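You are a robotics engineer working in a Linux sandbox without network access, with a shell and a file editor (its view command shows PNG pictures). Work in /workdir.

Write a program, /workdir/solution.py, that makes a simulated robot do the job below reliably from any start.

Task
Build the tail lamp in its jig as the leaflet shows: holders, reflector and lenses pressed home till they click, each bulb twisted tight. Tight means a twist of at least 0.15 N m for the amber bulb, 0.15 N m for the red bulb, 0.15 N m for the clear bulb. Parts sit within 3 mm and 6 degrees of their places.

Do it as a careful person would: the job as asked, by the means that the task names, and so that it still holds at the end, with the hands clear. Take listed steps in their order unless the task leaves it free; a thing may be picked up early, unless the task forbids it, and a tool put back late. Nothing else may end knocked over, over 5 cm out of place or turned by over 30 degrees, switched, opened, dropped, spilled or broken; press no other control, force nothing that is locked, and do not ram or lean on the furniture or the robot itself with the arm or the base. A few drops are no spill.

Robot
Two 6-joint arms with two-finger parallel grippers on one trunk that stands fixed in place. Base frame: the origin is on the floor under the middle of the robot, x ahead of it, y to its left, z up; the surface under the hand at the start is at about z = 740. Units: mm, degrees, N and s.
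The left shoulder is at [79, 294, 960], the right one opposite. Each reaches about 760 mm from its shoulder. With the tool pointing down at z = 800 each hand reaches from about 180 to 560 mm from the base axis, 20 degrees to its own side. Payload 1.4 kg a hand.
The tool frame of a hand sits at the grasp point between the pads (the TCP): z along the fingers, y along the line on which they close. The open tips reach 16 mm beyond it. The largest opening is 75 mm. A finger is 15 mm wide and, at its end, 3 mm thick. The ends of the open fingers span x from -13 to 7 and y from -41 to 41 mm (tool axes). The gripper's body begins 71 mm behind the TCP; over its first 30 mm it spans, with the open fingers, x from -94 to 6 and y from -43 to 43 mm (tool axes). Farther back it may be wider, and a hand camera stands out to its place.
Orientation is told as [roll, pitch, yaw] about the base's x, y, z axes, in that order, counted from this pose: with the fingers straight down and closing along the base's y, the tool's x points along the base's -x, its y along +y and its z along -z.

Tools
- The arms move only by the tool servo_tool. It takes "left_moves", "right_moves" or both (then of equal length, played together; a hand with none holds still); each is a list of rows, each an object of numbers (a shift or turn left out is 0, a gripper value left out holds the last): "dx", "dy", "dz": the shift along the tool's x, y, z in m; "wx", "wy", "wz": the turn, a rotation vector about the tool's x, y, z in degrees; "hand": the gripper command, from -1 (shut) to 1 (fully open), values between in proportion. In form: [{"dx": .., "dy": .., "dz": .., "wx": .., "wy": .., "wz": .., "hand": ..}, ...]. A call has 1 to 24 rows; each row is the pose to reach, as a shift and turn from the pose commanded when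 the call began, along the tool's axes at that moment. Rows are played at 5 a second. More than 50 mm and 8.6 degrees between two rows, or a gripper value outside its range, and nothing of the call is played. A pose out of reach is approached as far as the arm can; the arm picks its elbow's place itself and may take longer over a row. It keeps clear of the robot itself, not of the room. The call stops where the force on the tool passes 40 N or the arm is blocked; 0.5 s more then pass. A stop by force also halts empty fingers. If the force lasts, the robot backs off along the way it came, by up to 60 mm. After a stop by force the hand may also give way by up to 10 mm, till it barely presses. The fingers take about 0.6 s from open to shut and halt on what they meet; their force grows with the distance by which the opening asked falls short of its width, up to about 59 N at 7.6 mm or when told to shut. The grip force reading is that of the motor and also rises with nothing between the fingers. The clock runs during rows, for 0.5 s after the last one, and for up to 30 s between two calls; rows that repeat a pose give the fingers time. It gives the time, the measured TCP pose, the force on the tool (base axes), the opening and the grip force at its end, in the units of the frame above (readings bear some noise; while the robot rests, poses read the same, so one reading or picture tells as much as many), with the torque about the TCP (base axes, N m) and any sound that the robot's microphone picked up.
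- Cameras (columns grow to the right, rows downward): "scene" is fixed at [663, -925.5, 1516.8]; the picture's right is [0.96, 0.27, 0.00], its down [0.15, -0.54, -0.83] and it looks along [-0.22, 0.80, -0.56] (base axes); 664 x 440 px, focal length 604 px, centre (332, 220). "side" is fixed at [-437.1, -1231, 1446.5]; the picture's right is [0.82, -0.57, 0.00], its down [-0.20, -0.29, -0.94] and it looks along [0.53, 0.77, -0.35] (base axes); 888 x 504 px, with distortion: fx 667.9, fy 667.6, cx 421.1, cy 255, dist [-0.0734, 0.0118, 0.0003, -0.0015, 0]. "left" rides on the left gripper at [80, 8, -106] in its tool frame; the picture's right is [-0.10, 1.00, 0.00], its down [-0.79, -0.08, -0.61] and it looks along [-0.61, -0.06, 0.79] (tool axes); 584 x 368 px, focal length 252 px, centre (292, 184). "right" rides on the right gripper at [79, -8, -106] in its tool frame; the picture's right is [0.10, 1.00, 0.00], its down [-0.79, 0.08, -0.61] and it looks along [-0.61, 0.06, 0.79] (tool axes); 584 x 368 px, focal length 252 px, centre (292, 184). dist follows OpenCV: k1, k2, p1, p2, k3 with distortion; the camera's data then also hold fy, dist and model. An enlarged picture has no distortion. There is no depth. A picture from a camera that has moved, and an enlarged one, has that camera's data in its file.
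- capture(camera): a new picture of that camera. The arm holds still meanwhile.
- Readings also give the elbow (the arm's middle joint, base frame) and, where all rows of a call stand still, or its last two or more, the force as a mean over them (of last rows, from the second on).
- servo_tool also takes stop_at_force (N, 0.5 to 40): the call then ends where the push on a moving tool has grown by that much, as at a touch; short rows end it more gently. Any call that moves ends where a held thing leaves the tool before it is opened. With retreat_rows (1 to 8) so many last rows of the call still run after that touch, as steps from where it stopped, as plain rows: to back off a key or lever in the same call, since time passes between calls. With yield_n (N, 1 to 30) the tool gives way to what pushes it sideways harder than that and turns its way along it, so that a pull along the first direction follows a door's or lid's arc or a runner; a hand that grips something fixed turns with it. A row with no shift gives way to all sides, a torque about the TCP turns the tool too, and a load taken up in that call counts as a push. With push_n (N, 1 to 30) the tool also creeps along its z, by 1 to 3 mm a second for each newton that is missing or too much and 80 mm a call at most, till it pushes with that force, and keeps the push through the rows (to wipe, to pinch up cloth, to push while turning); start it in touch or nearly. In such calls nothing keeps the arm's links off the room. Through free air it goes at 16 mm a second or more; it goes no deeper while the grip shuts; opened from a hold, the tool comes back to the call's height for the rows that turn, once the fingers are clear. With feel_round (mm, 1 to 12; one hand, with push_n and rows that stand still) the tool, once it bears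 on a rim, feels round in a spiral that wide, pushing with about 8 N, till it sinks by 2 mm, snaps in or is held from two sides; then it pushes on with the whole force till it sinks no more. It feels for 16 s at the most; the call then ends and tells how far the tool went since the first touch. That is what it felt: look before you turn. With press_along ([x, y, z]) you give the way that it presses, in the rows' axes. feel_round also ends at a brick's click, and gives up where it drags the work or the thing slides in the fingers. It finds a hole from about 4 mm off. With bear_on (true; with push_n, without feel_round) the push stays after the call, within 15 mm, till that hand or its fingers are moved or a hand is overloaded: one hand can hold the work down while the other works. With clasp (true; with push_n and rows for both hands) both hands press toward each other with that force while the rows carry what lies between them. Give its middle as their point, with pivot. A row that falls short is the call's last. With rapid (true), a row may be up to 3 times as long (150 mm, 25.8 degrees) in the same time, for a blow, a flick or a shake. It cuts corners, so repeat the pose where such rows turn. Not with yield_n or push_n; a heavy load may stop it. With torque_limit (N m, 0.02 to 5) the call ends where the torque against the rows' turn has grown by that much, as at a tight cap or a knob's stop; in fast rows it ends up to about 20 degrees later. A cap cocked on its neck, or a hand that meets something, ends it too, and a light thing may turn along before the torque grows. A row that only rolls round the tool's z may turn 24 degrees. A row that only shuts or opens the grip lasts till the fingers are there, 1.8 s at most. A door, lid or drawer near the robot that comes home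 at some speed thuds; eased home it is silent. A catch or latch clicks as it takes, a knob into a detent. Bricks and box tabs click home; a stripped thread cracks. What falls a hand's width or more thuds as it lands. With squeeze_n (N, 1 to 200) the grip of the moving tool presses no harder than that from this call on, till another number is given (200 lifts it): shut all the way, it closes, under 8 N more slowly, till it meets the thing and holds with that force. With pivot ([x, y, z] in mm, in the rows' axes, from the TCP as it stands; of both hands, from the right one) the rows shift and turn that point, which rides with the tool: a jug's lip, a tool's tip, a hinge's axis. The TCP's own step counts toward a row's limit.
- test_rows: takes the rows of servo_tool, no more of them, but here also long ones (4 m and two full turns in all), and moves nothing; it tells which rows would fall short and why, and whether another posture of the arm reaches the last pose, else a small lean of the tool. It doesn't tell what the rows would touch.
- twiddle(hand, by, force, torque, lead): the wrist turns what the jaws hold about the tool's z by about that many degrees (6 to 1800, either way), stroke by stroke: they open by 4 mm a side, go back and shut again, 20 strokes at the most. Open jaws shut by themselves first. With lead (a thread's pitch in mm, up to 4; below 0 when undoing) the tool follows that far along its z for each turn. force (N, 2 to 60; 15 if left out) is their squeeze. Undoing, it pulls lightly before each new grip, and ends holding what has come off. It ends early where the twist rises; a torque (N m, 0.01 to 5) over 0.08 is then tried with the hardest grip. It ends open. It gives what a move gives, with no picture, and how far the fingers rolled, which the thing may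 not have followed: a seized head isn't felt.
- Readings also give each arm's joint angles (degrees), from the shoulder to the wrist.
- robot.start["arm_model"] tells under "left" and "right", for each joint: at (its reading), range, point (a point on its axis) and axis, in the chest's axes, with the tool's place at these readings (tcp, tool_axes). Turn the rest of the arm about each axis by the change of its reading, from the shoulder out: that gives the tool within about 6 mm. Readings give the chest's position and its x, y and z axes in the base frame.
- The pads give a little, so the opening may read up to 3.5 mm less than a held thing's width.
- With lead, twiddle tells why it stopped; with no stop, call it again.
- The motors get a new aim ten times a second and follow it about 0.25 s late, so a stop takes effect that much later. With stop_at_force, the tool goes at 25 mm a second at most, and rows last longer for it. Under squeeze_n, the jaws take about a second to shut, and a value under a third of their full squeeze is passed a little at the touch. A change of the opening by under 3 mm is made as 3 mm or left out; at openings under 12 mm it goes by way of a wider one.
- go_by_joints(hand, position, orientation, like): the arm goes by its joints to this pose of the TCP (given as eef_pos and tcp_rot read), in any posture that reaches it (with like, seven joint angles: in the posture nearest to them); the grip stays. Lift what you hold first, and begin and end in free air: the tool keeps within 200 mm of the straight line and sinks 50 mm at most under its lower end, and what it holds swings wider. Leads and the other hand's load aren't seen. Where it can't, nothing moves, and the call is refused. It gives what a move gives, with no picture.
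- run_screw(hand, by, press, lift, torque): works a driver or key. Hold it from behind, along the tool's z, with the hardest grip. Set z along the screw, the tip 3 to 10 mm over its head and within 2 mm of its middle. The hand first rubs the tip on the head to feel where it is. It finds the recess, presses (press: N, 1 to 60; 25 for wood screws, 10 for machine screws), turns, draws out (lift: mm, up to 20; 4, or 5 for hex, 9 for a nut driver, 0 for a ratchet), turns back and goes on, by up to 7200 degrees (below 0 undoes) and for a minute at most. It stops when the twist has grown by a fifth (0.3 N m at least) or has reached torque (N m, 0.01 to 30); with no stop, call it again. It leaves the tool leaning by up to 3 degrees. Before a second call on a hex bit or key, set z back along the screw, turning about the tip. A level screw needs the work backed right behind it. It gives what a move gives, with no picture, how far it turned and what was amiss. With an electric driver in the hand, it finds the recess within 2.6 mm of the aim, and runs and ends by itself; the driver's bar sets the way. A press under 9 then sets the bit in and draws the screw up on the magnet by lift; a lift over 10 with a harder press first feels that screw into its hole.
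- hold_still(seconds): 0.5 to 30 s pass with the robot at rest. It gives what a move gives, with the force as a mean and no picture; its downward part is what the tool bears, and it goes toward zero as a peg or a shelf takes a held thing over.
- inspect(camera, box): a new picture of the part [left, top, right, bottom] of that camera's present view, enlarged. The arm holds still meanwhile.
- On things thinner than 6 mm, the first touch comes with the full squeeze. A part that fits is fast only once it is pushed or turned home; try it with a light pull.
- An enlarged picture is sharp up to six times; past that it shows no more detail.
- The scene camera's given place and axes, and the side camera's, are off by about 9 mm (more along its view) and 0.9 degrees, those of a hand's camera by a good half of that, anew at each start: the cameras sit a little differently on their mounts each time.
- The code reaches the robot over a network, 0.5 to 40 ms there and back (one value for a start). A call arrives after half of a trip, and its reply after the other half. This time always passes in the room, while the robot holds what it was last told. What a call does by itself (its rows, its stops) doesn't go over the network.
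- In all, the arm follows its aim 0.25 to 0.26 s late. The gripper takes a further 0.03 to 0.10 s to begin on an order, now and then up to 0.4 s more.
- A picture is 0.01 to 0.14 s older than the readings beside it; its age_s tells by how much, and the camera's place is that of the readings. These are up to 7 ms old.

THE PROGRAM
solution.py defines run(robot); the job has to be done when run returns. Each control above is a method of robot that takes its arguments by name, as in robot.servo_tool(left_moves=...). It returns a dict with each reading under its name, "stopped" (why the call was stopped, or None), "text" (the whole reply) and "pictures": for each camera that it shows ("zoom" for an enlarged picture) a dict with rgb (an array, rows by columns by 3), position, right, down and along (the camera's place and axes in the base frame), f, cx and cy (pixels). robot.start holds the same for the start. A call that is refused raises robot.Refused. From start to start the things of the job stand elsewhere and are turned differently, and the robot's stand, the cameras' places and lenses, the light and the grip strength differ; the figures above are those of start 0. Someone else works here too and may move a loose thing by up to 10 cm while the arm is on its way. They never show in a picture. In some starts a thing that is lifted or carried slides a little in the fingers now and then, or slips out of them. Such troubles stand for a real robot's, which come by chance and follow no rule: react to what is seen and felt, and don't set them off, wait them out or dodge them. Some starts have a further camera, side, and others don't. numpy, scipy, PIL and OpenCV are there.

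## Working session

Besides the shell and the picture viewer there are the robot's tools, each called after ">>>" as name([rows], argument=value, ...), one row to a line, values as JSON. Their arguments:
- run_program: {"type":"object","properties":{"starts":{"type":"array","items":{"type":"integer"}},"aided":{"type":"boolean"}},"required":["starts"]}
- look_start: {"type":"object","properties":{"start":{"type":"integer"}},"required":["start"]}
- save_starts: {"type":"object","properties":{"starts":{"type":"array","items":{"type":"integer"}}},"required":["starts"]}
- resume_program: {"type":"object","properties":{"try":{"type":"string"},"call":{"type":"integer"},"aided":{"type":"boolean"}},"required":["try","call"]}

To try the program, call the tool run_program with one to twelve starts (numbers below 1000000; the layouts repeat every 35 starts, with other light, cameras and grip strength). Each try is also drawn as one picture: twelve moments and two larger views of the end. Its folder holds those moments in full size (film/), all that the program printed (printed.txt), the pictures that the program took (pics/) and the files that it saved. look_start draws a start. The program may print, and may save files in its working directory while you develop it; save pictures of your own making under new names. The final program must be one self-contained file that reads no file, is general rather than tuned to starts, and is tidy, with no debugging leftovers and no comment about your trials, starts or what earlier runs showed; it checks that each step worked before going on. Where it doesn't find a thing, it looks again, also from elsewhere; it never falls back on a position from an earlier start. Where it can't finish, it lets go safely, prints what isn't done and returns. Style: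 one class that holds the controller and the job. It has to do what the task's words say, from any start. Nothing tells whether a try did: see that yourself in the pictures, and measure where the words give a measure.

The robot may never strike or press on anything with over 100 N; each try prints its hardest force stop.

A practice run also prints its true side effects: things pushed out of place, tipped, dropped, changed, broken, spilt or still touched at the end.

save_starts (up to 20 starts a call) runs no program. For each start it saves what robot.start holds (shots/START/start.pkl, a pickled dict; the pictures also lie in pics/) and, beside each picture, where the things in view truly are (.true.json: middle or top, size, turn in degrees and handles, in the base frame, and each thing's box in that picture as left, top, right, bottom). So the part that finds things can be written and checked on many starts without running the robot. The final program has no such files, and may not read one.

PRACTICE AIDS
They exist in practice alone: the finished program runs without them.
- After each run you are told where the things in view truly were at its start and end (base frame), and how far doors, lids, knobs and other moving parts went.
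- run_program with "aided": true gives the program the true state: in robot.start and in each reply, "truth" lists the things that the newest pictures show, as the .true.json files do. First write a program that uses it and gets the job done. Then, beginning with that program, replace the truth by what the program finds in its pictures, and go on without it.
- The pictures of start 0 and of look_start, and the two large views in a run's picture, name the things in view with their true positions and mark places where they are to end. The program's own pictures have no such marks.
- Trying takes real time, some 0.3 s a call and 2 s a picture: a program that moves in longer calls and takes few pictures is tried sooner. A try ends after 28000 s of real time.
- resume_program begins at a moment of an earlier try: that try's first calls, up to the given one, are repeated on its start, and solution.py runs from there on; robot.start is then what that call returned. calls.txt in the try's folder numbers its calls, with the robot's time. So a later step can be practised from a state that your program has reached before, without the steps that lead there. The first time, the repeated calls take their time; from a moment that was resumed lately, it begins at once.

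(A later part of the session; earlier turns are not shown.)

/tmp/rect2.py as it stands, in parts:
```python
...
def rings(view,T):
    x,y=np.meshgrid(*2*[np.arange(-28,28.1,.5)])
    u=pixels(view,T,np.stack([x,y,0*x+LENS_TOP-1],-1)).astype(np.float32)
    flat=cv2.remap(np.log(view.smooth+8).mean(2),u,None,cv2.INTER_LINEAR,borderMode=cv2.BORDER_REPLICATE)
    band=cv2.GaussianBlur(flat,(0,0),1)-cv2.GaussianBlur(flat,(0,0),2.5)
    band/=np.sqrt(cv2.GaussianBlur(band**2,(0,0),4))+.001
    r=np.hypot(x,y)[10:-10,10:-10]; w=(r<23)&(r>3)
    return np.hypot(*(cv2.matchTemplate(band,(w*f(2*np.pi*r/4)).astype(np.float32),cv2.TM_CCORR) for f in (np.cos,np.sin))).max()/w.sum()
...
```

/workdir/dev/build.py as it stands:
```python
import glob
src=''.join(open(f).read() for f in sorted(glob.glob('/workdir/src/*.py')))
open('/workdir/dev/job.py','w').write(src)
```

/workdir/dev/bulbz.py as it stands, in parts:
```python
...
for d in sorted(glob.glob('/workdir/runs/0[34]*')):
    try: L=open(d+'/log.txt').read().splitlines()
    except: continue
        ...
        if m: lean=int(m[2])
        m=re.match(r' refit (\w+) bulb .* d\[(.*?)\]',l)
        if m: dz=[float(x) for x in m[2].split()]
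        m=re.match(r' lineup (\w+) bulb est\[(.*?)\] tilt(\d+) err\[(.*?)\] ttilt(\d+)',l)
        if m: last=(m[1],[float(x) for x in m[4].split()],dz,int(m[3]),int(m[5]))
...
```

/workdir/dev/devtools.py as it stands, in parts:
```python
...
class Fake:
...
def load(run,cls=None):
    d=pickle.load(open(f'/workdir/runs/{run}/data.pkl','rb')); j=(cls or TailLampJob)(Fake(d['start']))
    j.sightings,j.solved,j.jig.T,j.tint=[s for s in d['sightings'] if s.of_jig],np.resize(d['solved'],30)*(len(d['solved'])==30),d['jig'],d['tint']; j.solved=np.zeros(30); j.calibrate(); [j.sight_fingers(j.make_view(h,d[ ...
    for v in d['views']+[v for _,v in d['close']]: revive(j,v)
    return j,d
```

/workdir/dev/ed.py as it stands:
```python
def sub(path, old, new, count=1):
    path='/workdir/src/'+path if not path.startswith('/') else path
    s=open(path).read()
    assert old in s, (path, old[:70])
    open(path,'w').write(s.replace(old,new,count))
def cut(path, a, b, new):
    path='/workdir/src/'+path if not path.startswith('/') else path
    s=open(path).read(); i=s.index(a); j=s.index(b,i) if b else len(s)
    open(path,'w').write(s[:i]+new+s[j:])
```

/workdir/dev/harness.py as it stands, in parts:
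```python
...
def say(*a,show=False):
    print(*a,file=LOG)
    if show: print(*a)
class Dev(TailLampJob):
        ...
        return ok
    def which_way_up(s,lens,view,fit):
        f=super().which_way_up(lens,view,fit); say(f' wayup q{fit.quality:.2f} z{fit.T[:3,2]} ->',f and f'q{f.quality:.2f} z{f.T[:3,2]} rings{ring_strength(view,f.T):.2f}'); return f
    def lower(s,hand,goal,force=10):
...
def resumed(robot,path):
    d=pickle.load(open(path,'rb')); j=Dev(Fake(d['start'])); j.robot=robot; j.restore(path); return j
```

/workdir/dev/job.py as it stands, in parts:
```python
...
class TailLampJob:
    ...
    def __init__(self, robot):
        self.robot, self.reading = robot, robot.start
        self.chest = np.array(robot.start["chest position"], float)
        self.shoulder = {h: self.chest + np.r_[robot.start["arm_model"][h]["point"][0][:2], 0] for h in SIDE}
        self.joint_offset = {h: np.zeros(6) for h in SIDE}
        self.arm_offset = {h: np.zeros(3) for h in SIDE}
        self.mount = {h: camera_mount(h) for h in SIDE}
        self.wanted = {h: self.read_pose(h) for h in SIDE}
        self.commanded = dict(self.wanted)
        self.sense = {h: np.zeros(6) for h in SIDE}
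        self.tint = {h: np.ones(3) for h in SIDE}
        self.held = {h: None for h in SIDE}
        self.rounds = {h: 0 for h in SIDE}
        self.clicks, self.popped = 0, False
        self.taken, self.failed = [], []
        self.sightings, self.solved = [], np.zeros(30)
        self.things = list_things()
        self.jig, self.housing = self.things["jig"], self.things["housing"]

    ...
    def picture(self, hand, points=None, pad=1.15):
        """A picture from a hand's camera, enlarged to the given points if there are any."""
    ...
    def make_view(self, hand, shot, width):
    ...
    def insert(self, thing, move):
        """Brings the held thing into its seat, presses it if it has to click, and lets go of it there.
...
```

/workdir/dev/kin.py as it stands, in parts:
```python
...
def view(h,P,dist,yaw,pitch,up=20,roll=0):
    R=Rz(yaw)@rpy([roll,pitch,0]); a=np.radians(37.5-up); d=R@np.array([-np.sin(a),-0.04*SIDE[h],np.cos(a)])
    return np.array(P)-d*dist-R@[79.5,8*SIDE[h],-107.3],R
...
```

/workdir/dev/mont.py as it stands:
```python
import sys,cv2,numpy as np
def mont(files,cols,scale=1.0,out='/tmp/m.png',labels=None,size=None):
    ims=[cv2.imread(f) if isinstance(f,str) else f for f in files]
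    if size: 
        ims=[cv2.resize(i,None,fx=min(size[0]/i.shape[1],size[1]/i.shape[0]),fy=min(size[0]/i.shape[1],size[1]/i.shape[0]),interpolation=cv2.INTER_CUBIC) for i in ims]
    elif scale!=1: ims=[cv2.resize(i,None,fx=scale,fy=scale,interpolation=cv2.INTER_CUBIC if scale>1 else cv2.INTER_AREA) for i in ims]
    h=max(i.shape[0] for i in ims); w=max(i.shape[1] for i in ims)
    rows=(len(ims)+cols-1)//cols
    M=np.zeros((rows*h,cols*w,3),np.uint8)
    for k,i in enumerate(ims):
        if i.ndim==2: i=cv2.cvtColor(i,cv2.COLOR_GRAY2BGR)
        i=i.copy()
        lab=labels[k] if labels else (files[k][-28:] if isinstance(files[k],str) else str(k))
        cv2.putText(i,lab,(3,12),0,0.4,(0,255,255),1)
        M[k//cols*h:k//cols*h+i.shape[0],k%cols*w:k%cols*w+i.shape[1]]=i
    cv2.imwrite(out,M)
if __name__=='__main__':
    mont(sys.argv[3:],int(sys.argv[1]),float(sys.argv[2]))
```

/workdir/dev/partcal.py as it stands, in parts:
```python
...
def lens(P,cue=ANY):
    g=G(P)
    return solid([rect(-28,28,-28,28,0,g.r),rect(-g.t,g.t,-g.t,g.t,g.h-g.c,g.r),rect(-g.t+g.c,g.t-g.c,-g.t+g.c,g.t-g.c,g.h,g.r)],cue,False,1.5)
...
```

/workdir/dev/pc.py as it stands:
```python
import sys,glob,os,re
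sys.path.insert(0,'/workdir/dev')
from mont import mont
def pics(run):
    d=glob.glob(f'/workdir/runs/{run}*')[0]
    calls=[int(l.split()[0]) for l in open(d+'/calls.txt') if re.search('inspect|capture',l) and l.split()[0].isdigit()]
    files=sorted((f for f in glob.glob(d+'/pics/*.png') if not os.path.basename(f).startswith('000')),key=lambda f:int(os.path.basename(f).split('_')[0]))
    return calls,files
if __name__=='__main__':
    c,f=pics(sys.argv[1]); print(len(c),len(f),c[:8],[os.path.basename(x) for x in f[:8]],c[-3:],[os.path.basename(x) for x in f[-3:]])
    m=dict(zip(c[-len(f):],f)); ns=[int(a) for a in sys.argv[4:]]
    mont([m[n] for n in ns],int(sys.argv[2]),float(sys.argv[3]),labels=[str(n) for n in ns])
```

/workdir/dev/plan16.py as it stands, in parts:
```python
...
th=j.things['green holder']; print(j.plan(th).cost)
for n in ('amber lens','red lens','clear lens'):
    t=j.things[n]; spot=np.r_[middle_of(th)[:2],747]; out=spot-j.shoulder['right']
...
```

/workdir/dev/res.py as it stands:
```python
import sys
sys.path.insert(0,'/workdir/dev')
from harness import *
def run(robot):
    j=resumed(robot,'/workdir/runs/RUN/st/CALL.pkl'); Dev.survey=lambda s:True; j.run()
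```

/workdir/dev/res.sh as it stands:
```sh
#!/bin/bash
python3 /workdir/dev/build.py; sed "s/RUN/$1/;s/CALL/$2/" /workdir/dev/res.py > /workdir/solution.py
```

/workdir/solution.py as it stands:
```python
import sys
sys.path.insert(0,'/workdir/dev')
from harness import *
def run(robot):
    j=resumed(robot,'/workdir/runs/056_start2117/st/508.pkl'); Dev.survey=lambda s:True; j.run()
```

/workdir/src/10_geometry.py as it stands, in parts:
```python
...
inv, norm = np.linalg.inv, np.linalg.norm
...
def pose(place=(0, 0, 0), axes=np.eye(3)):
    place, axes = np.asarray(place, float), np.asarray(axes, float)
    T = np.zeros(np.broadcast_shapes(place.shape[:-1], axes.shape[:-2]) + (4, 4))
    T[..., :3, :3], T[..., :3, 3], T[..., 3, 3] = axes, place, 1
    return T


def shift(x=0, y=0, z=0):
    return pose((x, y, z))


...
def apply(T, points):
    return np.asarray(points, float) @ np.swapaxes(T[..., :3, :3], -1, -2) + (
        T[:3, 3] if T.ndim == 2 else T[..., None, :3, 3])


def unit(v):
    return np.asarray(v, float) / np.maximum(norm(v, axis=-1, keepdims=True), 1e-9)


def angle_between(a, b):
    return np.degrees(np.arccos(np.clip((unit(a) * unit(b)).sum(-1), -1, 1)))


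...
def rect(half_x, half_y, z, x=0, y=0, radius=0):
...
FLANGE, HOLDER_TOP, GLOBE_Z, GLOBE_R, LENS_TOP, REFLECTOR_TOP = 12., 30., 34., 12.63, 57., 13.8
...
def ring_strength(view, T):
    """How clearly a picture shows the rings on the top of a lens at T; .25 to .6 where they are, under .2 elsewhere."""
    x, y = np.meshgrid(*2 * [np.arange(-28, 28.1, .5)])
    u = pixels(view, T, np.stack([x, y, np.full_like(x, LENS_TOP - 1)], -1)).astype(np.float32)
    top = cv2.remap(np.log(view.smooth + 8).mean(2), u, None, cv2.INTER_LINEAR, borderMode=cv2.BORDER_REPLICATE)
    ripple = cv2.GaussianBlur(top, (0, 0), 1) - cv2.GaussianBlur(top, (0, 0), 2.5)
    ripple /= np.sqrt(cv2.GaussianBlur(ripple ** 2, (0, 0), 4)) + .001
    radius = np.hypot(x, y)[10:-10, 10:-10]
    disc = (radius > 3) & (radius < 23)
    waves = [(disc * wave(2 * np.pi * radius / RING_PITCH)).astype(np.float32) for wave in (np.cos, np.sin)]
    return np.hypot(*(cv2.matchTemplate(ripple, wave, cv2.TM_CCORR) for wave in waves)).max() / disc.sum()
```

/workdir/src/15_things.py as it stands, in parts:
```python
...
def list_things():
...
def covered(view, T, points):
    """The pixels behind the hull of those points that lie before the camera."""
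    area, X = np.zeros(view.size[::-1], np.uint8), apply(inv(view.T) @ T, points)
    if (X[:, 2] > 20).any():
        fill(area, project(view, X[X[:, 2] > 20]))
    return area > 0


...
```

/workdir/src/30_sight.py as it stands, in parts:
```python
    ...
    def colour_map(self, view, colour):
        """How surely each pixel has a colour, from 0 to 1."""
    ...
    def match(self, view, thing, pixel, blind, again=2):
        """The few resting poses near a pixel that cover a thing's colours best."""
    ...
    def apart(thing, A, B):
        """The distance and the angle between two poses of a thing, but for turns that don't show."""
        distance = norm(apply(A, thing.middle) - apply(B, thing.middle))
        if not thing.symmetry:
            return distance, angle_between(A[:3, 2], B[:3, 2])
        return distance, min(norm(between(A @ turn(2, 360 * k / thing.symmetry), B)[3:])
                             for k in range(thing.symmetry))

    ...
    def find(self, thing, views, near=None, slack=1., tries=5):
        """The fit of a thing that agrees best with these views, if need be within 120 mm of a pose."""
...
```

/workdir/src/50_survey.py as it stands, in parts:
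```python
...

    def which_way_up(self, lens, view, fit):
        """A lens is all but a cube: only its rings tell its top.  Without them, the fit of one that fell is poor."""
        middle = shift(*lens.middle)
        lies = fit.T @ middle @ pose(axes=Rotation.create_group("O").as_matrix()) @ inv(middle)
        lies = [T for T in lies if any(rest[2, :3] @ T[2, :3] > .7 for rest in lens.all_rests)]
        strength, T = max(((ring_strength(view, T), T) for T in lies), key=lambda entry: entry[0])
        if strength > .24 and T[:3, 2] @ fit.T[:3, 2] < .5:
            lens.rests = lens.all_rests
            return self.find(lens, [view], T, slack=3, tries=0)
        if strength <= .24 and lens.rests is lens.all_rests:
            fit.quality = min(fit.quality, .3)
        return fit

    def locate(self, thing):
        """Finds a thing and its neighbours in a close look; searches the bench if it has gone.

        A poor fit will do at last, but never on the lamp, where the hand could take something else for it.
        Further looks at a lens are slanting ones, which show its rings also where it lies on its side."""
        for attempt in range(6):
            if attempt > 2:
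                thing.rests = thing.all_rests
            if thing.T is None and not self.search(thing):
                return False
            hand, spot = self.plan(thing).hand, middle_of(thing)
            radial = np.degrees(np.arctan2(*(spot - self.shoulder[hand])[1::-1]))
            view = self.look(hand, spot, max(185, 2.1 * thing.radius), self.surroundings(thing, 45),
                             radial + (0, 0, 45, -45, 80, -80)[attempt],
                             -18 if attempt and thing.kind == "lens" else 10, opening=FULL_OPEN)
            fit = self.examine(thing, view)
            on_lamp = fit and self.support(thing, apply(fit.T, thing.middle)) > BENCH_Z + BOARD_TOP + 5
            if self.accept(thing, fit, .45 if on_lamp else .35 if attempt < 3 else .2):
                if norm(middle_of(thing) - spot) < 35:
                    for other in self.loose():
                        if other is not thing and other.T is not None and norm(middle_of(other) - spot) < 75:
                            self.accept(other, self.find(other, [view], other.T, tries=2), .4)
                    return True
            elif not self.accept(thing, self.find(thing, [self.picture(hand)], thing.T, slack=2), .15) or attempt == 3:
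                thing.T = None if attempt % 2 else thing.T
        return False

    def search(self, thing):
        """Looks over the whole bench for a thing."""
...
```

View /tmp/m.png

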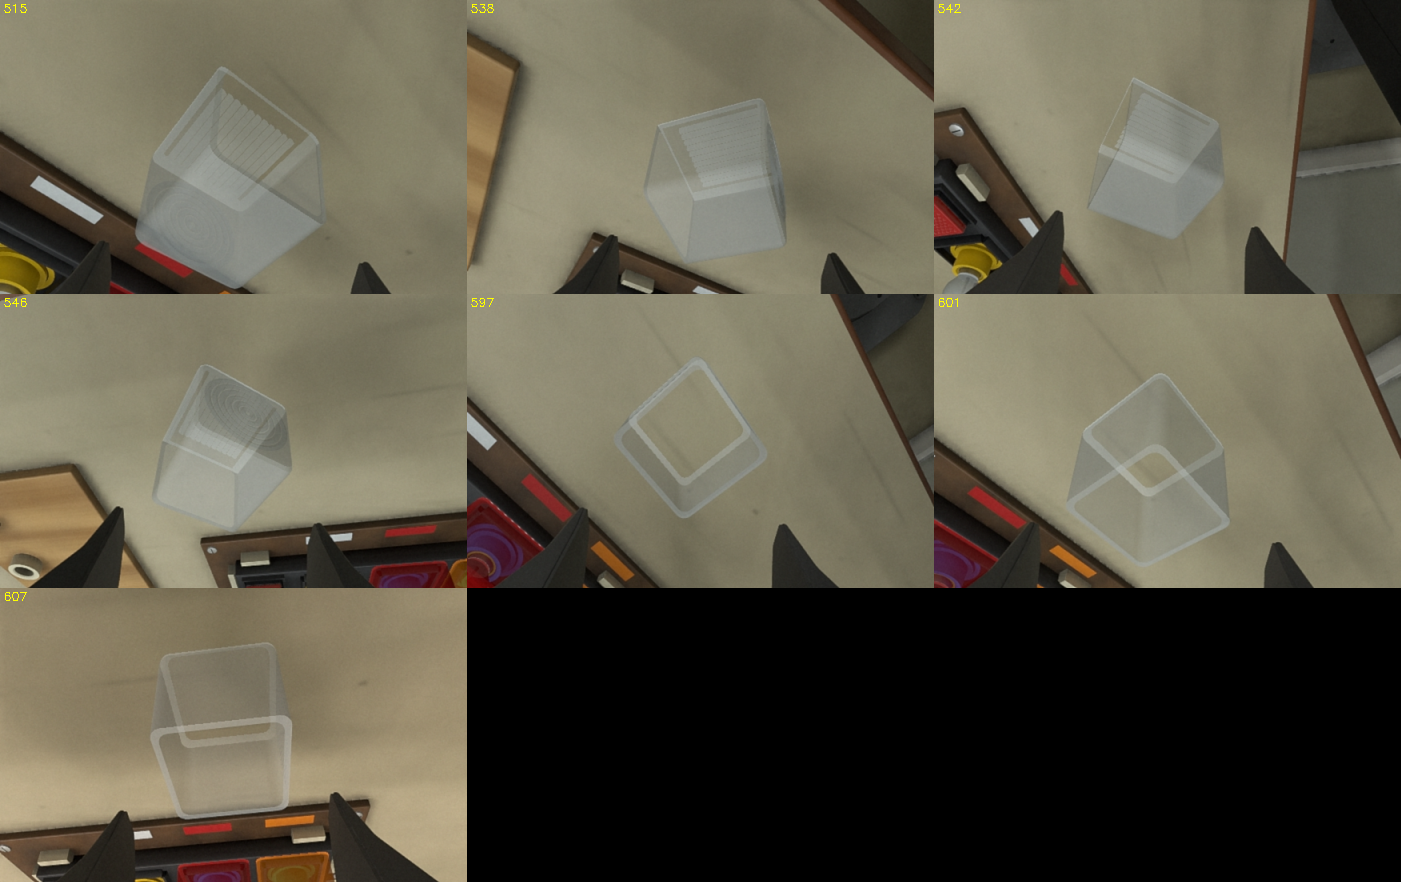

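```bash
cd /workdir; cat > dev/evalrings.py <<'EOF'
import sys,glob,re,json,os; sys.path.insert(0,'/workdir/dev')
os.chdir('/tmp')
from harness import *
from pc import pics
from PIL import Image
def cases(run,state,name):
    j=resumed(Fake(pickle.load(open(state,'rb'))['start']),state); c,f=pics(run); m=dict(zip(c[-len(f):],f))
    L=open(glob.glob(f'/workdir/runs/{run}*')[0]+'/log.txt').read().splitlines(); hand='right'; out=[]
    for i,l in enumerate(L):
        h=re.match(r'  #\d+ t\d+ ([lr])',l)
        if h: hand={'l':'left','r':'right'}[h[1]]
        if l.startswith(' wayup') and name in L[i+1] and 'err[' in L[i+1]:
            n=int(L[i+1].split('#')[-1]); at,err=(np.array(re.search(k+r'\[(.*?)\]',L[i+1])[1].split(),float) for k in ('at','err'))
            if norm(err)>15: continue
            d=json.load(open(m[n][:-3]+'json')); d['rgb']=np.array(Image.open(m[n]).convert('RGB'))
            for k,a in (('position','pos'),('along','forward')):
                if k not in d: d[k]=d[a]
            v=j.make_view(hand,d,75); lens=j.things[name]; lens.rests=lens.all_rests
            fit=j.find(lens,[v],shift(*at-lens.middle),tries=3)
            if fit: out.append((run,n,name,int(re.search(r'ttilt(\d+)',L[i+1])[1]),v,fit.T,j.colour_map(v,lens.colour)))
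    return out
if __name__=='__main__':
    R='/workdir/runs/'
    out=cases('059_start2117',R+'056_start2117/st/508.pkl','clear lens')+cases('056_start2117',R+'056_start2117/st/508.pkl','clear lens')+cases('056_start2108',R+'056_start2108/st/510.pkl','red lens')+cases('056_start2112',R+'056_start2112/st/491.pkl','amber lens')
    for o in out: o[4].colours={}
    pickle.dump([(a,b,c,d,vars(v),T,cm) for a,b,c,d,v,T,cm in out],open('/tmp/rings.pkl','wb')); print(len(out))
EOF
cat runs/059_start2117/pics/558_zoom.json | cut -c1-600; python3 dev/evalrings.py 2>&1 | tail -3
```

```text
{"position": [371.0, -118.1, 937.1], "right": [-0.5516, 0.834, -0.0126], "down": [0.4262, 0.2948, 0.8552], "along": [0.717, 0.4663, -0.5182], "f": 386.3, "cx": 318.8, "cy": 282.0, "age_s": 0.093}
66
```

```bash
cd /tmp; cat > /workdir/dev/rings2.py <<'EOF'
import sys; sys.path.insert(0,'/workdir/dev')
from harness import *
lens=list_things()['clear lens']; middle=shift(*lens.middle)
def hollow(v,T,cm):
    a,b=(covered(v,T,rect(22,22,z)) for z in (0,LENS_TOP)); A=a&b&~v.mask
    return cm[A].mean() if A.sum()>100 else np.nan
for run,n,name,tt,v,T0,cm in pickle.load(open('/tmp/rings.pkl','rb'))[int(sys.argv[1]):int(sys.argv[2])]:
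    v=Record(**v); ray=unit(apply(T0,lens.middle)-v.T[:3,3])
    lies=T0@middle@pose(axes=Rotation.create_group("O").as_matrix())@inv(middle)
    lies=[T for T in lies if any(rest[2,:3]@T[2,:3]>.7 for rest in lens.all_rests)]
    S=sorted(((ring_strength(v,T),T) for T in lies),key=lambda e:-e[0]); b=S[0]; sec=next(s for s in S if s[1][:3,2]@b[1][:3,2]<.5)
    up=next(T for T in lies if T[2,2]<-.7)
    print(run[:3],n,name[:5],tt,f'f{v.f:.0f} az{np.degrees(np.arctan2(ray[1],ray[0])):.0f} t{angle_between(ray,(0,0,-1)):.0f} best{b[0]:.2f} z{b[1][:3,2].round(1)} cos{-ray@b[1][:3,2]:.2f} 2nd{sec[0]:.2f} hol{hollow(v,up,cm):.2f}')
EOF
python3 /workdir/dev/rings2.py 0 70
```

```text
059 511 clear 90 f496 az39 t21 best0.20 z[ 1.   0.1 -0. ] cos-0.32 2nd0.10 hol1.00
059 515 clear 90 f606 az40 t42 best0.33 z[1.  0.1 0. ] cos-0.55 2nd0.11 hol1.00
059 534 clear 90 f419 az35 t12 best0.10 z[ 0.  0. -1.] cos-0.99 2nd0.07 hol1.00
059 538 clear 90 f510 az30 t41 best0.10 z[ 0.  0. -1.] cos-0.76 2nd0.08 holnan
059 542 clear 90 f457 az75 t41 best0.18 z[-0.8  0.6  0. ] cos-0.27 2nd0.11 holnan
059 546 clear 90 f461 az-14 t40 best0.19 z[-0.8  0.6  0. ] cos0.59 2nd0.08 holnan
059 597 clear 180 f464 az58 t12 best0.09 z[ 0. -1. -0.] cos0.16 2nd0.06 hol0.00
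059 601 clear 180 f566 az48 t40 best0.06 z[-1. -0. -0.] cos0.42 2nd0.06 hol0.01
059 607 clear 180 f448 az-4 t39 best0.07 z[-0.  0.  1.] cos0.80 2nd0.06 hol0.01
059 613 clear 180 f454 az4 t41 best0.09 z[-1.  0. -0.] cos0.63 2nd0.08 holnan
059 660 clear 180 f450 az48 t13 best0.08 z[ 0. -1. -0.] cos0.17 2nd0.07 hol0.00
059 666 clear 180 f464 az-51 t40 best0.06 z[-0.  0.  1.] cos0.79 2nd0.06 hol0.00
059 672 clear 180 f461 az93 t40 best0.07 z[ 0. -1. -0.] cos0.61 2nd0.07 holnan
059 676 clear 180 f456 az5 t40 best0.08 z[-1. -0. -0.] cos0.62 2nd0.07 holnan
059 725 clear 178 f443 az57 t13 best0.09 z[ 0. -1. -0.] cos0.18 2nd0.07 hol0.00
059 729 clear 178 f549 az48 t40 best0.08 z[-1. -0. -0.] cos0.42 2nd0.06 hol0.01
059 733 clear 178 f459 az93 t40 best0.07 z[-0. -1. -0.] cos0.61 2nd0.07 holnan
059 737 clear 178 f458 az5 t40 best0.07 z[ 0.  0. -1.] cos-0.79 2nd0.06 holnan
059 786 clear 180 f450 az52 t13 best0.09 z[ 1. -0.  0.] cos-0.13 2nd0.08 hol0.00
059 790 clear 180 f539 az48 t41 best0.07 z[-1.  0. -0.] cos0.42 2nd0.06 hol0.01
059 794 clear 180 f455 az93 t41 best0.07 z[0. 1. 0.] cos-0.62 2nd0.06 holnan
059 798 clear 180 f459 az4 t40 best0.08 z[-1. -0. -0.] cos0.62 2nd0.07 holnan
059 848 clear 179 f450 az51 t12 best0.08 z[-0. -1. -0.] cos0.15 2nd0.08 hol0.00
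059 852 clear 179 f562 az48 t40 best0.07 z[ 1. -0.  0.] cos-0.43 2nd0.06 hol0.00
059 856 clear 179 f459 az93 t41 best0.07 z[-0. -1. -0.] cos0.62 2nd0.06 holnan
059 860 clear 179 f457 az5 t40 best0.08 z[-0. -0.  1.] cos0.79 2nd0.08 holnan
059 909 clear 180 f448 az53 t13 best0.08 z[ 0. -1. -0.] cos0.17 2nd0.07 hol0.00
059 913 clear 180 f549 az48 t41 best0.07 z[-1. -0. -0.] cos0.44 2nd0.07 hol0.00
059 917 clear 180 f456 az94 t40 best0.08 z[ 0. -1. -0.] cos0.61 2nd0.08 holnan
059 921 clear 180 f453 az5 t40 best0.09 z[-0. -0.  1.] cos0.78 2nd0.08 holnan
056 477 clear 0 f377 az23 t12 best0.51 z[ 0. -0.  1.] cos0.98 2nd0.07 hol1.00
056 496 clear 0 f463 az56 t11 best0.51 z[-0. -0.  1.] cos0.98 2nd0.07 hol1.00
056 511 clear 90 f493 az39 t21 best0.19 z[ 1.   0.1 -0. ] cos-0.32 2nd0.12 hol1.00
056 515 clear 90 f501 az42 t13 best0.12 z[1.  0.1 0.1] cos-0.12 2nd0.12 hol1.00
056 519 clear 90 f395 az97 t13 best0.10 z[-0.   0.1 -1. ] cos-0.99 2nd0.06 hol1.00
056 523 clear 90 f398 az2 t13 best0.11 z[-0.  0. -1.] cos-0.97 2nd0.11 hol1.00
056 544 clear 90 f425 az38 t12 best0.11 z[ 0.  0. -1.] cos-0.98 2nd0.06 hol1.00
056 548 clear 90 f422 az35 t13 best0.09 z[ 0.  0. -1.] cos-0.98 2nd0.06 hol1.00
056 552 clear 90 f405 az83 t13 best0.11 z[-0.  0. -1.] cos-0.98 2nd0.08 hol1.00
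056 556 clear 90 f398 az-8 t13 best0.11 z[-0.1  0.  -1. ] cos-0.96 2nd0.06 hol1.00
056 618 clear 90 f450 az47 t12 best0.12 z[ 1. -0.  0.] cos-0.13 2nd0.10 hol1.00
056 622 clear 90 f452 az52 t13 best0.11 z[ 1. -0. -0.] cos-0.14 2nd0.10 hol1.00
056 626 clear 90 f395 az99 t13 best0.11 z[-0.  0. -1.] cos-0.97 2nd0.08 hol1.00
056 630 clear 90 f401 az8 t13 best0.12 z[-0.  0. -1.] cos-0.97 2nd0.06 hol1.00
056 640 clear 90 f457 az51 t13 best0.13 z[ 1. -0.  0.] cos-0.14 2nd0.10 hol1.00
056 644 clear 90 f454 az52 t12 best0.11 z[-0. -0. -1.] cos-0.98 2nd0.10 hol1.00
056 650 clear 90 f380 az6 t11 best0.17 z[ 1. -0. -0.] cos-0.18 2nd0.09 hol1.00
056 654 clear 90 f386 az-118 t12 best0.09 z[-0.  0. -1.] cos-0.98 2nd0.06 hol1.00
056 673 clear 90 f454 az49 t13 best0.11 z[-0. -0. -1.] cos-0.97 2nd0.06 hol1.00
056 677 clear 90 f457 az52 t13 best0.11 z[-0. -0. -1.] cos-0.97 2nd0.06 hol1.00
056 681 clear 90 f396 az102 t13 best0.11 z[-0. -0. -1.] cos-0.97 2nd0.07 hol1.00
056 685 clear 90 f399 az8 t13 best0.10 z[ 0.  0. -1.] cos-0.99 2nd0.06 hol1.00
056 498 red l 0 f471 az72 t42 best0.57 z[ 0. -0.  1.] cos0.77 2nd0.16 holnan
056 513 red l 90 f439 az57 t32 best0.12 z[ 0.  0. -1.] cos-0.86 2nd0.07 hol1.00
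056 519 red l 90 f442 az-43 t29 best0.12 z[-0.  0. -1.] cos-0.87 2nd0.11 hol1.00
056 538 red l 90 f437 az50 t28 best0.13 z[ 0. -0. -1.] cos-0.88 2nd0.07 hol1.00
056 544 red l 90 f435 az-49 t27 best0.54 z[-0.2 -1.  -0. ] cos-0.30 2nd0.12 hol1.00
056 479 amber 0 f388 az-2 t13 best0.56 z[0. 0. 1.] cos0.98 2nd0.05 hol1.00
056 494 amber 90 f402 az12 t23 best0.11 z[ 0. -0. -1.] cos-0.93 2nd0.06 hol1.00
056 498 amber 90 f395 az-10 t12 best0.15 z[1.  0.  0.1] cos-0.13 2nd0.12 hol1.00
056 502 amber 90 f466 az36 t12 best0.21 z[1. 0. 0.] cos-0.14 2nd0.12 hol1.00
056 506 amber 90 f458 az-53 t12 best0.20 z[ 1.  0. -0.] cos-0.13 2nd0.11 hol1.00
056 524 amber 90 f396 az-16 t13 best0.09 z[-0.  0. -1.] cos-0.97 2nd0.07 hol1.00
056 528 amber 90 f400 az-17 t13 best0.10 z[-0. -0. -1.] cos-0.97 2nd0.06 hol1.00
056 532 amber 90 f424 az26 t13 best0.11 z[-0. -0. -1.] cos-0.97 2nd0.09 hol1.00
056 536 amber 90 f422 az-62 t13 best0.16 z[-0.5 -0.9  0. ] cos-0.10 2nd0.10 hol1.00
```

```bash
cd /workdir/dev; python3 - <<'EOF'
from ed import *
s=open('../src/50_survey.py').read()
a=s.index('    def which_way_up'); b=s.index('    def locate(')
s=s[:a]+'''    def sign_of_lie(self, view, lens, T):
        """Over 1 where a view shows that a lens lies at T: by its rings or, upside down, by the bench seen through it."""
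        facing = abs(unit(apply(T, lens.middle) - view.T[:3, 3]) @ T[:3, 2])
        sign = (facing > .25) * ring_strength(view, T) / (.24 if abs(T[2, 2]) > .7 else .15)
        if T[2, 2] < -.7:
            bore = covered(view, T, rect(22, 22, 0)) & covered(view, T, rect(22, 22, LENS_TOP)) & ~view.mask
            if bore.sum() > 100:
                sign = max(sign, 1.2 - self.colour_map(view, lens.colour)[bore].mean())
        return sign

    def which_way_up(self, lens, view, fit):
        """A lens is all but a cube, so its top has to be told apart.  Failing that, the fit of one that fell is poor."""
        middle = shift(*lens.middle)
        lies = fit.T @ middle @ pose(axes=Rotation.create_group("O").as_matrix()) @ inv(middle)
        lies = [T for T in lies if any(rest[2, :3] @ T[2, :3] > .7 for rest in lens.all_rests)]
        signs = [self.sign_of_lie(view, lens, T) for T in lies]
        if max(signs) < 1.5 and fit.quality > .2:
            close = self.picture(view.hand, apply(fit.T, lens.corners), 1.3)
            signs = [self.sign_of_lie(close, lens, T) for T in lies]
        T, sure = lies[np.argmax(signs)], max(signs) > 1 and fit.quality > .2
        if T[:3, 2] @ fit.T[:3, 2] < .5 and (sure or lens.rests is lens.all_rests):
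            lens.rests = lens.all_rests
            fit = self.find(lens, [view], T, slack=3, tries=0)
        if fit and not sure and lens.rests is lens.all_rests:
            fit.quality = min(fit.quality, .3)
        return fit

'''+s[b:]
open('../src/50_survey.py','w').write(s)
sub('10_geometry.py','.25 to .6 where they are, under .2 elsewhere."""','.2 to .6 where they are, about .1 elsewhere."""')
sub('../dev/harness.py','''    def which_way_up(s,lens,view,fit):
        f=super().which_way_up(lens,view,fit); say(f' wayup q{fit.quality:.2f} z{fit.T[:3,2]} ->',f and f'q{f.quality:.2f} z{f.T[:3,2]} rings{ring_strength(view,f.T):.2f}'); return f''',
'''    def sign_of_lie(s,view,lens,T):
        r=super().sign_of_lie(view,lens,T); d=s.__dict__.setdefault('_sg',{}).setdefault(round(view.f),{}); k=tuple(T[:3,2].round().astype(int).tolist()); d[k]=max(d.get(k,0),round(float(r),1)); return r
    def which_way_up(s,lens,view,fit):
        s._sg={}; q=fit.quality; f=super().which_way_up(lens,view,fit); say(f' wayup q{q:.2f} ->',f and f'q{f.quality:.2f} z{f.T[:3,2]}',{k:sorted(d.values())[:-3:-1] for k,d in s._sg.items()}); return f''')
EOF
cd ..; dev/res.sh 056_start2117 508
```

```text
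(no output)
```

>>> resume_program(try="056_start2117", call=508, aided=true)

```text
start 2117: the program ran to its end; ended at 896 s after 212 calls; force stops 0; side effects: none; picture: runs/060_start2117/film.png
truly, at the start (base frame, mm): tail lamp housing middle [354.0, 38.0, 752.0], turned -86.0 degrees; green bulb holder middle [400.0, -171.0, 755.0], turned 169.0 degrees; blue bulb holder middle [306.0, -379.0, 755.0], turned -123.0 degrees; yellow bulb holder middle [516.0, -68.0, 763.0], turned -42.0 degrees; amber bulb middle [561.0, -181.0, 754.0], turned 58.0 degrees; red bulb middle [310.0, -227.0, 751.0], turned 121.0 degrees; clear bulb middle [459.0, -254.0, 755.0], turned 120.0 degrees; red reflector middle [484.0, -447.0, 747.0], turned 151.0 degrees; amber lens middle [547.0, 307.0, 768.0], turned -54.0 degrees; red lens middle [529.0, 208.0, 768.0], turned -29.0 degrees; clear lens middle [445.0, 286.0, 768.0], turned -2.0 degrees; orange lead middle [327.0, -605.0, 743.0]; white lead middle [415.0, -605.0, 743.0]; bulb board middle [443.0, -327.0, 751.0], turned -91.0 degrees; orange plug middle [306.0, -703.0, 747.0], turned -180.0 degrees; orange plug middle [348.0, -703.0, 747.0], turned 180.0 degrees
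truly, at the end (base frame, mm): tail lamp housing middle [500.0, -51.0, 760.0], turned -90.0 degrees; green bulb holder middle [500.0, 35.0, 769.0], turned -103.0 degrees; blue bulb holder middle [500.0, -27.0, 769.0], turned 178.0 degrees; yellow bulb holder middle [500.0, -89.0, 769.0], turned -121.0 degrees; amber bulb middle [500.0, 35.0, 792.0], turned 53.0 degrees; red bulb middle [500.0, -27.0, 792.0], turned 64.0 degrees; clear bulb middle [499.0, -89.0, 792.0], turned 66.0 degrees; red reflector middle [500.0, -145.0, 773.0], turned -90.0 degrees; amber lens middle [500.0, 35.0, 795.0], turned -180.0 degrees; red lens middle [500.0, -27.0, 795.0], turned -90.0 degrees; clear lens middle [113.0, -155.0, 74.0], turned 107.0 degrees; bulb board middle [443.0, -327.0, 751.0], turned -91.0 degrees; orange lead middle [327.0, -605.0, 743.0]; white lead middle [415.0, -605.0, 743.0]; green lead middle [503.0, -605.0, 743.0]
Not done: clear lens
```

```bash
cd /workdir; grep "wayup\|plan\|^= \(pick\|set_d\|ins\)" runs/060_start2117/log.txt | cut -c1-110 | head -30; dev/res.sh 059_start2117 594
```

```text
 plan clear lens right lean12 cost1.9 final=True skew0 to[499.7 -88.4 811.4]
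 wayup q0.91 -> q0.91 z[ 1.   0.1 -0. ] {493: [1.3, 0.5], 747: [1.6, 0.4]}
 plan clear lens right lean-90 cost15.0 final=False skew0 to[ 336.2 -157.3  776. ]
 wayup q0.89 -> q0.89 z[1.  0.1 0. ] {610: [2.2, 0.5]}
 plan clear lens right lean-90 cost15.0 final=False skew0 to[ 336.2 -157.3  776. ]
= pick clear lens -> True #522 t706
= set_down clear lens -> None #524 t709
 plan clear lens left lean-90 cost15.1 final=False skew0 to[348.8  -0.8 776. ]
 wayup q0.00 -> q0.00 z[ 0.  0. -1.] {443: [1.2, 0.5]}
 plan clear lens left lean-90 cost15.1 final=False skew0 to[348.8  -0.8 776. ]
 wayup q0.00 -> q0.00 z[ 0.9 -0.5  0. ] {478: [0.5, 0.4]}
 plan clear lens right lean36 cost11.9 final=True skew0 to[499.7 -91.7 810.7]
 wayup q0.08 -> q0.07 z[ 0. -1. -0.] {481: [0.6, 0.4]}
 plan clear lens right lean36 cost11.9 final=True skew0 to[499.7 -91.7 810.7]
 wayup q0.00 -> q0.00 z[-1.   0.   0.2] {461: [0.5, 0.4]}
= install clear lens -> False #602 t786
 plan clear lens right lean-90 cost16.0 final=False skew0 to[351.2 -82.3 776. ]
 wayup q0.00 -> q0.00 z[ 0.   0.1 -1. ] {393: [1.1, 0.2]}
 plan clear lens right lean-90 cost16.0 final=False skew0 to[351.2 -82.3 776. ]
 wayup q0.01 -> q0.01 z[ 0.  0. -1.] {542: [1.2, 0.4]}
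= install clear lens -> False #670 t850
= install clear lens -> False #701 t879
= install clear lens -> False #704 t883
= install clear lens -> False #707 t885
= install clear lens -> False #710 t887
= install clear lens -> False #713 t889
```

```bash
cd /workdir; L=runs/060_start2117/log.txt; a=$(grep -n "^  #517 " $L | cut -d: -f1); sed -n "$a,+17p" $L | cut -c1-200; grep -A4 "^  #522 " runs/059_start2117/log.txt | cut -c1-120; grep -B1 -A3 "^  #532 " runs/056_start2117/log.txt | cut -c1-110
```

```text
  #517 t700 r8  at[368.1 -49.9 837.7] F[-2.3 -0.8 -0.1] M0.02 w74.8 g0 stops so far: 1, the hardest at 40 N
 refit clear lens q0.88 found0.98 col0.90 n224 d[-2.9 -0.5 -1.9] rot[ 0.  -0.1  0.1] #518 true[373.0, -49.0, 768.0] tilt90 mine[370.8 -49.3 767.5]
  #519 t702 r4 stop12 at[368.4 -48.8 805.5] F[ 0.3  0.1 -0.1] M0.05 w66.9 g0 stops so far: 1, the hardest at 40 N
  #520 t704 r7 stop10 at[368.4 -48.3 775.6] F[0.1 0.  0.4] M0.03 w66.9 g0 stops so far: 1, the hardest at 40 N
 lower left0.1 None
  #521 t705 r1 sque50.0 at[368.8 -48.9 775.3] F[1.2 0.7 4.7] M0.05 w55.0 g53 stops so far: 1, the hardest at 40 N
  #522 t706 r3  at[370.6 -47.8 833.3] F[ 0.4  0.3 -1.1] M-0.01 w55.0 g54 stops so far: 1, the hardest at 40 N
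= pick clear lens -> True #522 t706
  #524 t709 r24  at[352.2 -99.3 853.9] F[ 1.3  0.6 -0.4] M0.01 w0.0 g34 stops so far: 1, the hardest at 40 N | stopped in row 8 (right hand): the held thing left the tool; the commanded pose is now th
= set_down clear lens -> None #524 t709
 plan clear lens left lean-90 cost15.1 final=False skew0 to[348.8  -0.8 776. ]
  #526 t712 r10  at[ 262.6 -329.4  993.7] F[0.3 0.1 0.6] M0.02 w0.0 g34 stops so far: 1, the hardest at 40 N
  #528 t717 l24  at[347.2 -80.6 852.1] F[-1.1  0.7  0.1] M0.0 w75.0 g0 stops so far: 1, the hardest at 40 N
  #529 t718 l2  at[347.2 -80.6 852.1] F[-1.2  1.7  0.7] M-0.03 w75.0 g0 stops so far: 1, the hardest at 40 N
 wayup q0.00 -> q0.00 z[ 0.  0. -1.] {443: [1.2, 0.5]}
 accept clear lens False q0.00 at[351.5 -95.  768.6] tilt180 err[238.5  60.  694.6] ttilt180 #530
 accept clear lens False q0.00 at[ 352.8 -102.   768.1] tilt90 err[239.8  53.  694.1] ttilt180 #531
 plan clear lens left lean-90 cost15.1 final=False skew0 to[348.8  -0.8 776. ]
  #522 t706 r3  at[370.2 -47.7 833.4] F[-0.2  0.1 -2. ] M-0.03 w55.0 g54 stops so far: 1, the hardest at 40 N
= pick clear lens -> True #522 t706
  #524 t712 r24  at[ 337.4 -158.1  836.4] F[ 0.  -0.2  0.9] M0.01 w55.0 g54 stops so far: 1, the hardest at 40 N
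 refit clear lens q0.91 found0.99 col0.92 n150 d[ 0.8 -0.3 -0.7] rot[ 0.3 -0.4  0.2] #525 true[337.0, -155.0, 827.0] til
  #526 t715 r5 stop12 at[ 333.8 -156.1  790.6] F[-0.1  0.   0.8] M-0.01 w55.0 g54 stops so far: 1, the hardest at 40 N
  #531 t713 r1 sque50.0 at[365.9 -48.9 775.4] F[1.9 1.  4.6] M-0.01 w55.0 g54 stops so far: 1, the hardest at 
  #532 t714 r3  at[368.5 -47.2 835. ] F[-0.3 -0.1 -1.7] M0.04 w55.0 g54 stops so far: 1, the hardest at 40 N
= pick clear lens -> True #532 t714
  #534 t720 r23  at[ 337.1 -159.6  837. ] F[-0.2 -0.7  1. ] M-0.01 w55.0 g54 stops so far: 1, the hardest at 4
 refit clear lens q0.92 found1.00 col0.92 n147 d[ 1.8 -1.2 -0.9] rot[ 0.2 -0.  -0.2] #535 true[335.0, -156.0, 
```

```bash
cd /workdir; ls; wc -l src/*.py; cat solution.py | head -50; cat dev/res.sh; cat dev/final.sh
```

```text
dev
pics
runs
shots
solution.py
src
src_bak1
src_bak2
src_bak3
src_bak4
src_bak5
src_bak6
src_bak7
src_bak8
src_bak9
start0
   514 src/10_geometry.py
   140 src/15_things.py
   196 src/20_arms.py
   247 src/30_sight.py
   108 src/40_room.py
   122 src/45_plan.py
   164 src/50_survey.py
   189 src/60_handling.py
   239 src/70_seating.py
   157 src/80_job.py
  2076 total
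import sys
sys.path.insert(0,'/workdir/dev')
from harness import *
def run(robot):
    j=resumed(robot,'/workdir/runs/059_start2117/st/594.pkl'); Dev.survey=lambda s:True; j.run()
#!/bin/bash
python3 /workdir/dev/build.py; sed "s/RUN/$1/;s/CALL/$2/" /workdir/dev/res.py > /workdir/solution.py
#!/bin/bash
cd /workdir; python3 dev/build.py; { cat dev/job.py; printf '\n\ndef run(robot):\n    TailLampJob(robot).run()\n'; } > solution.py
```

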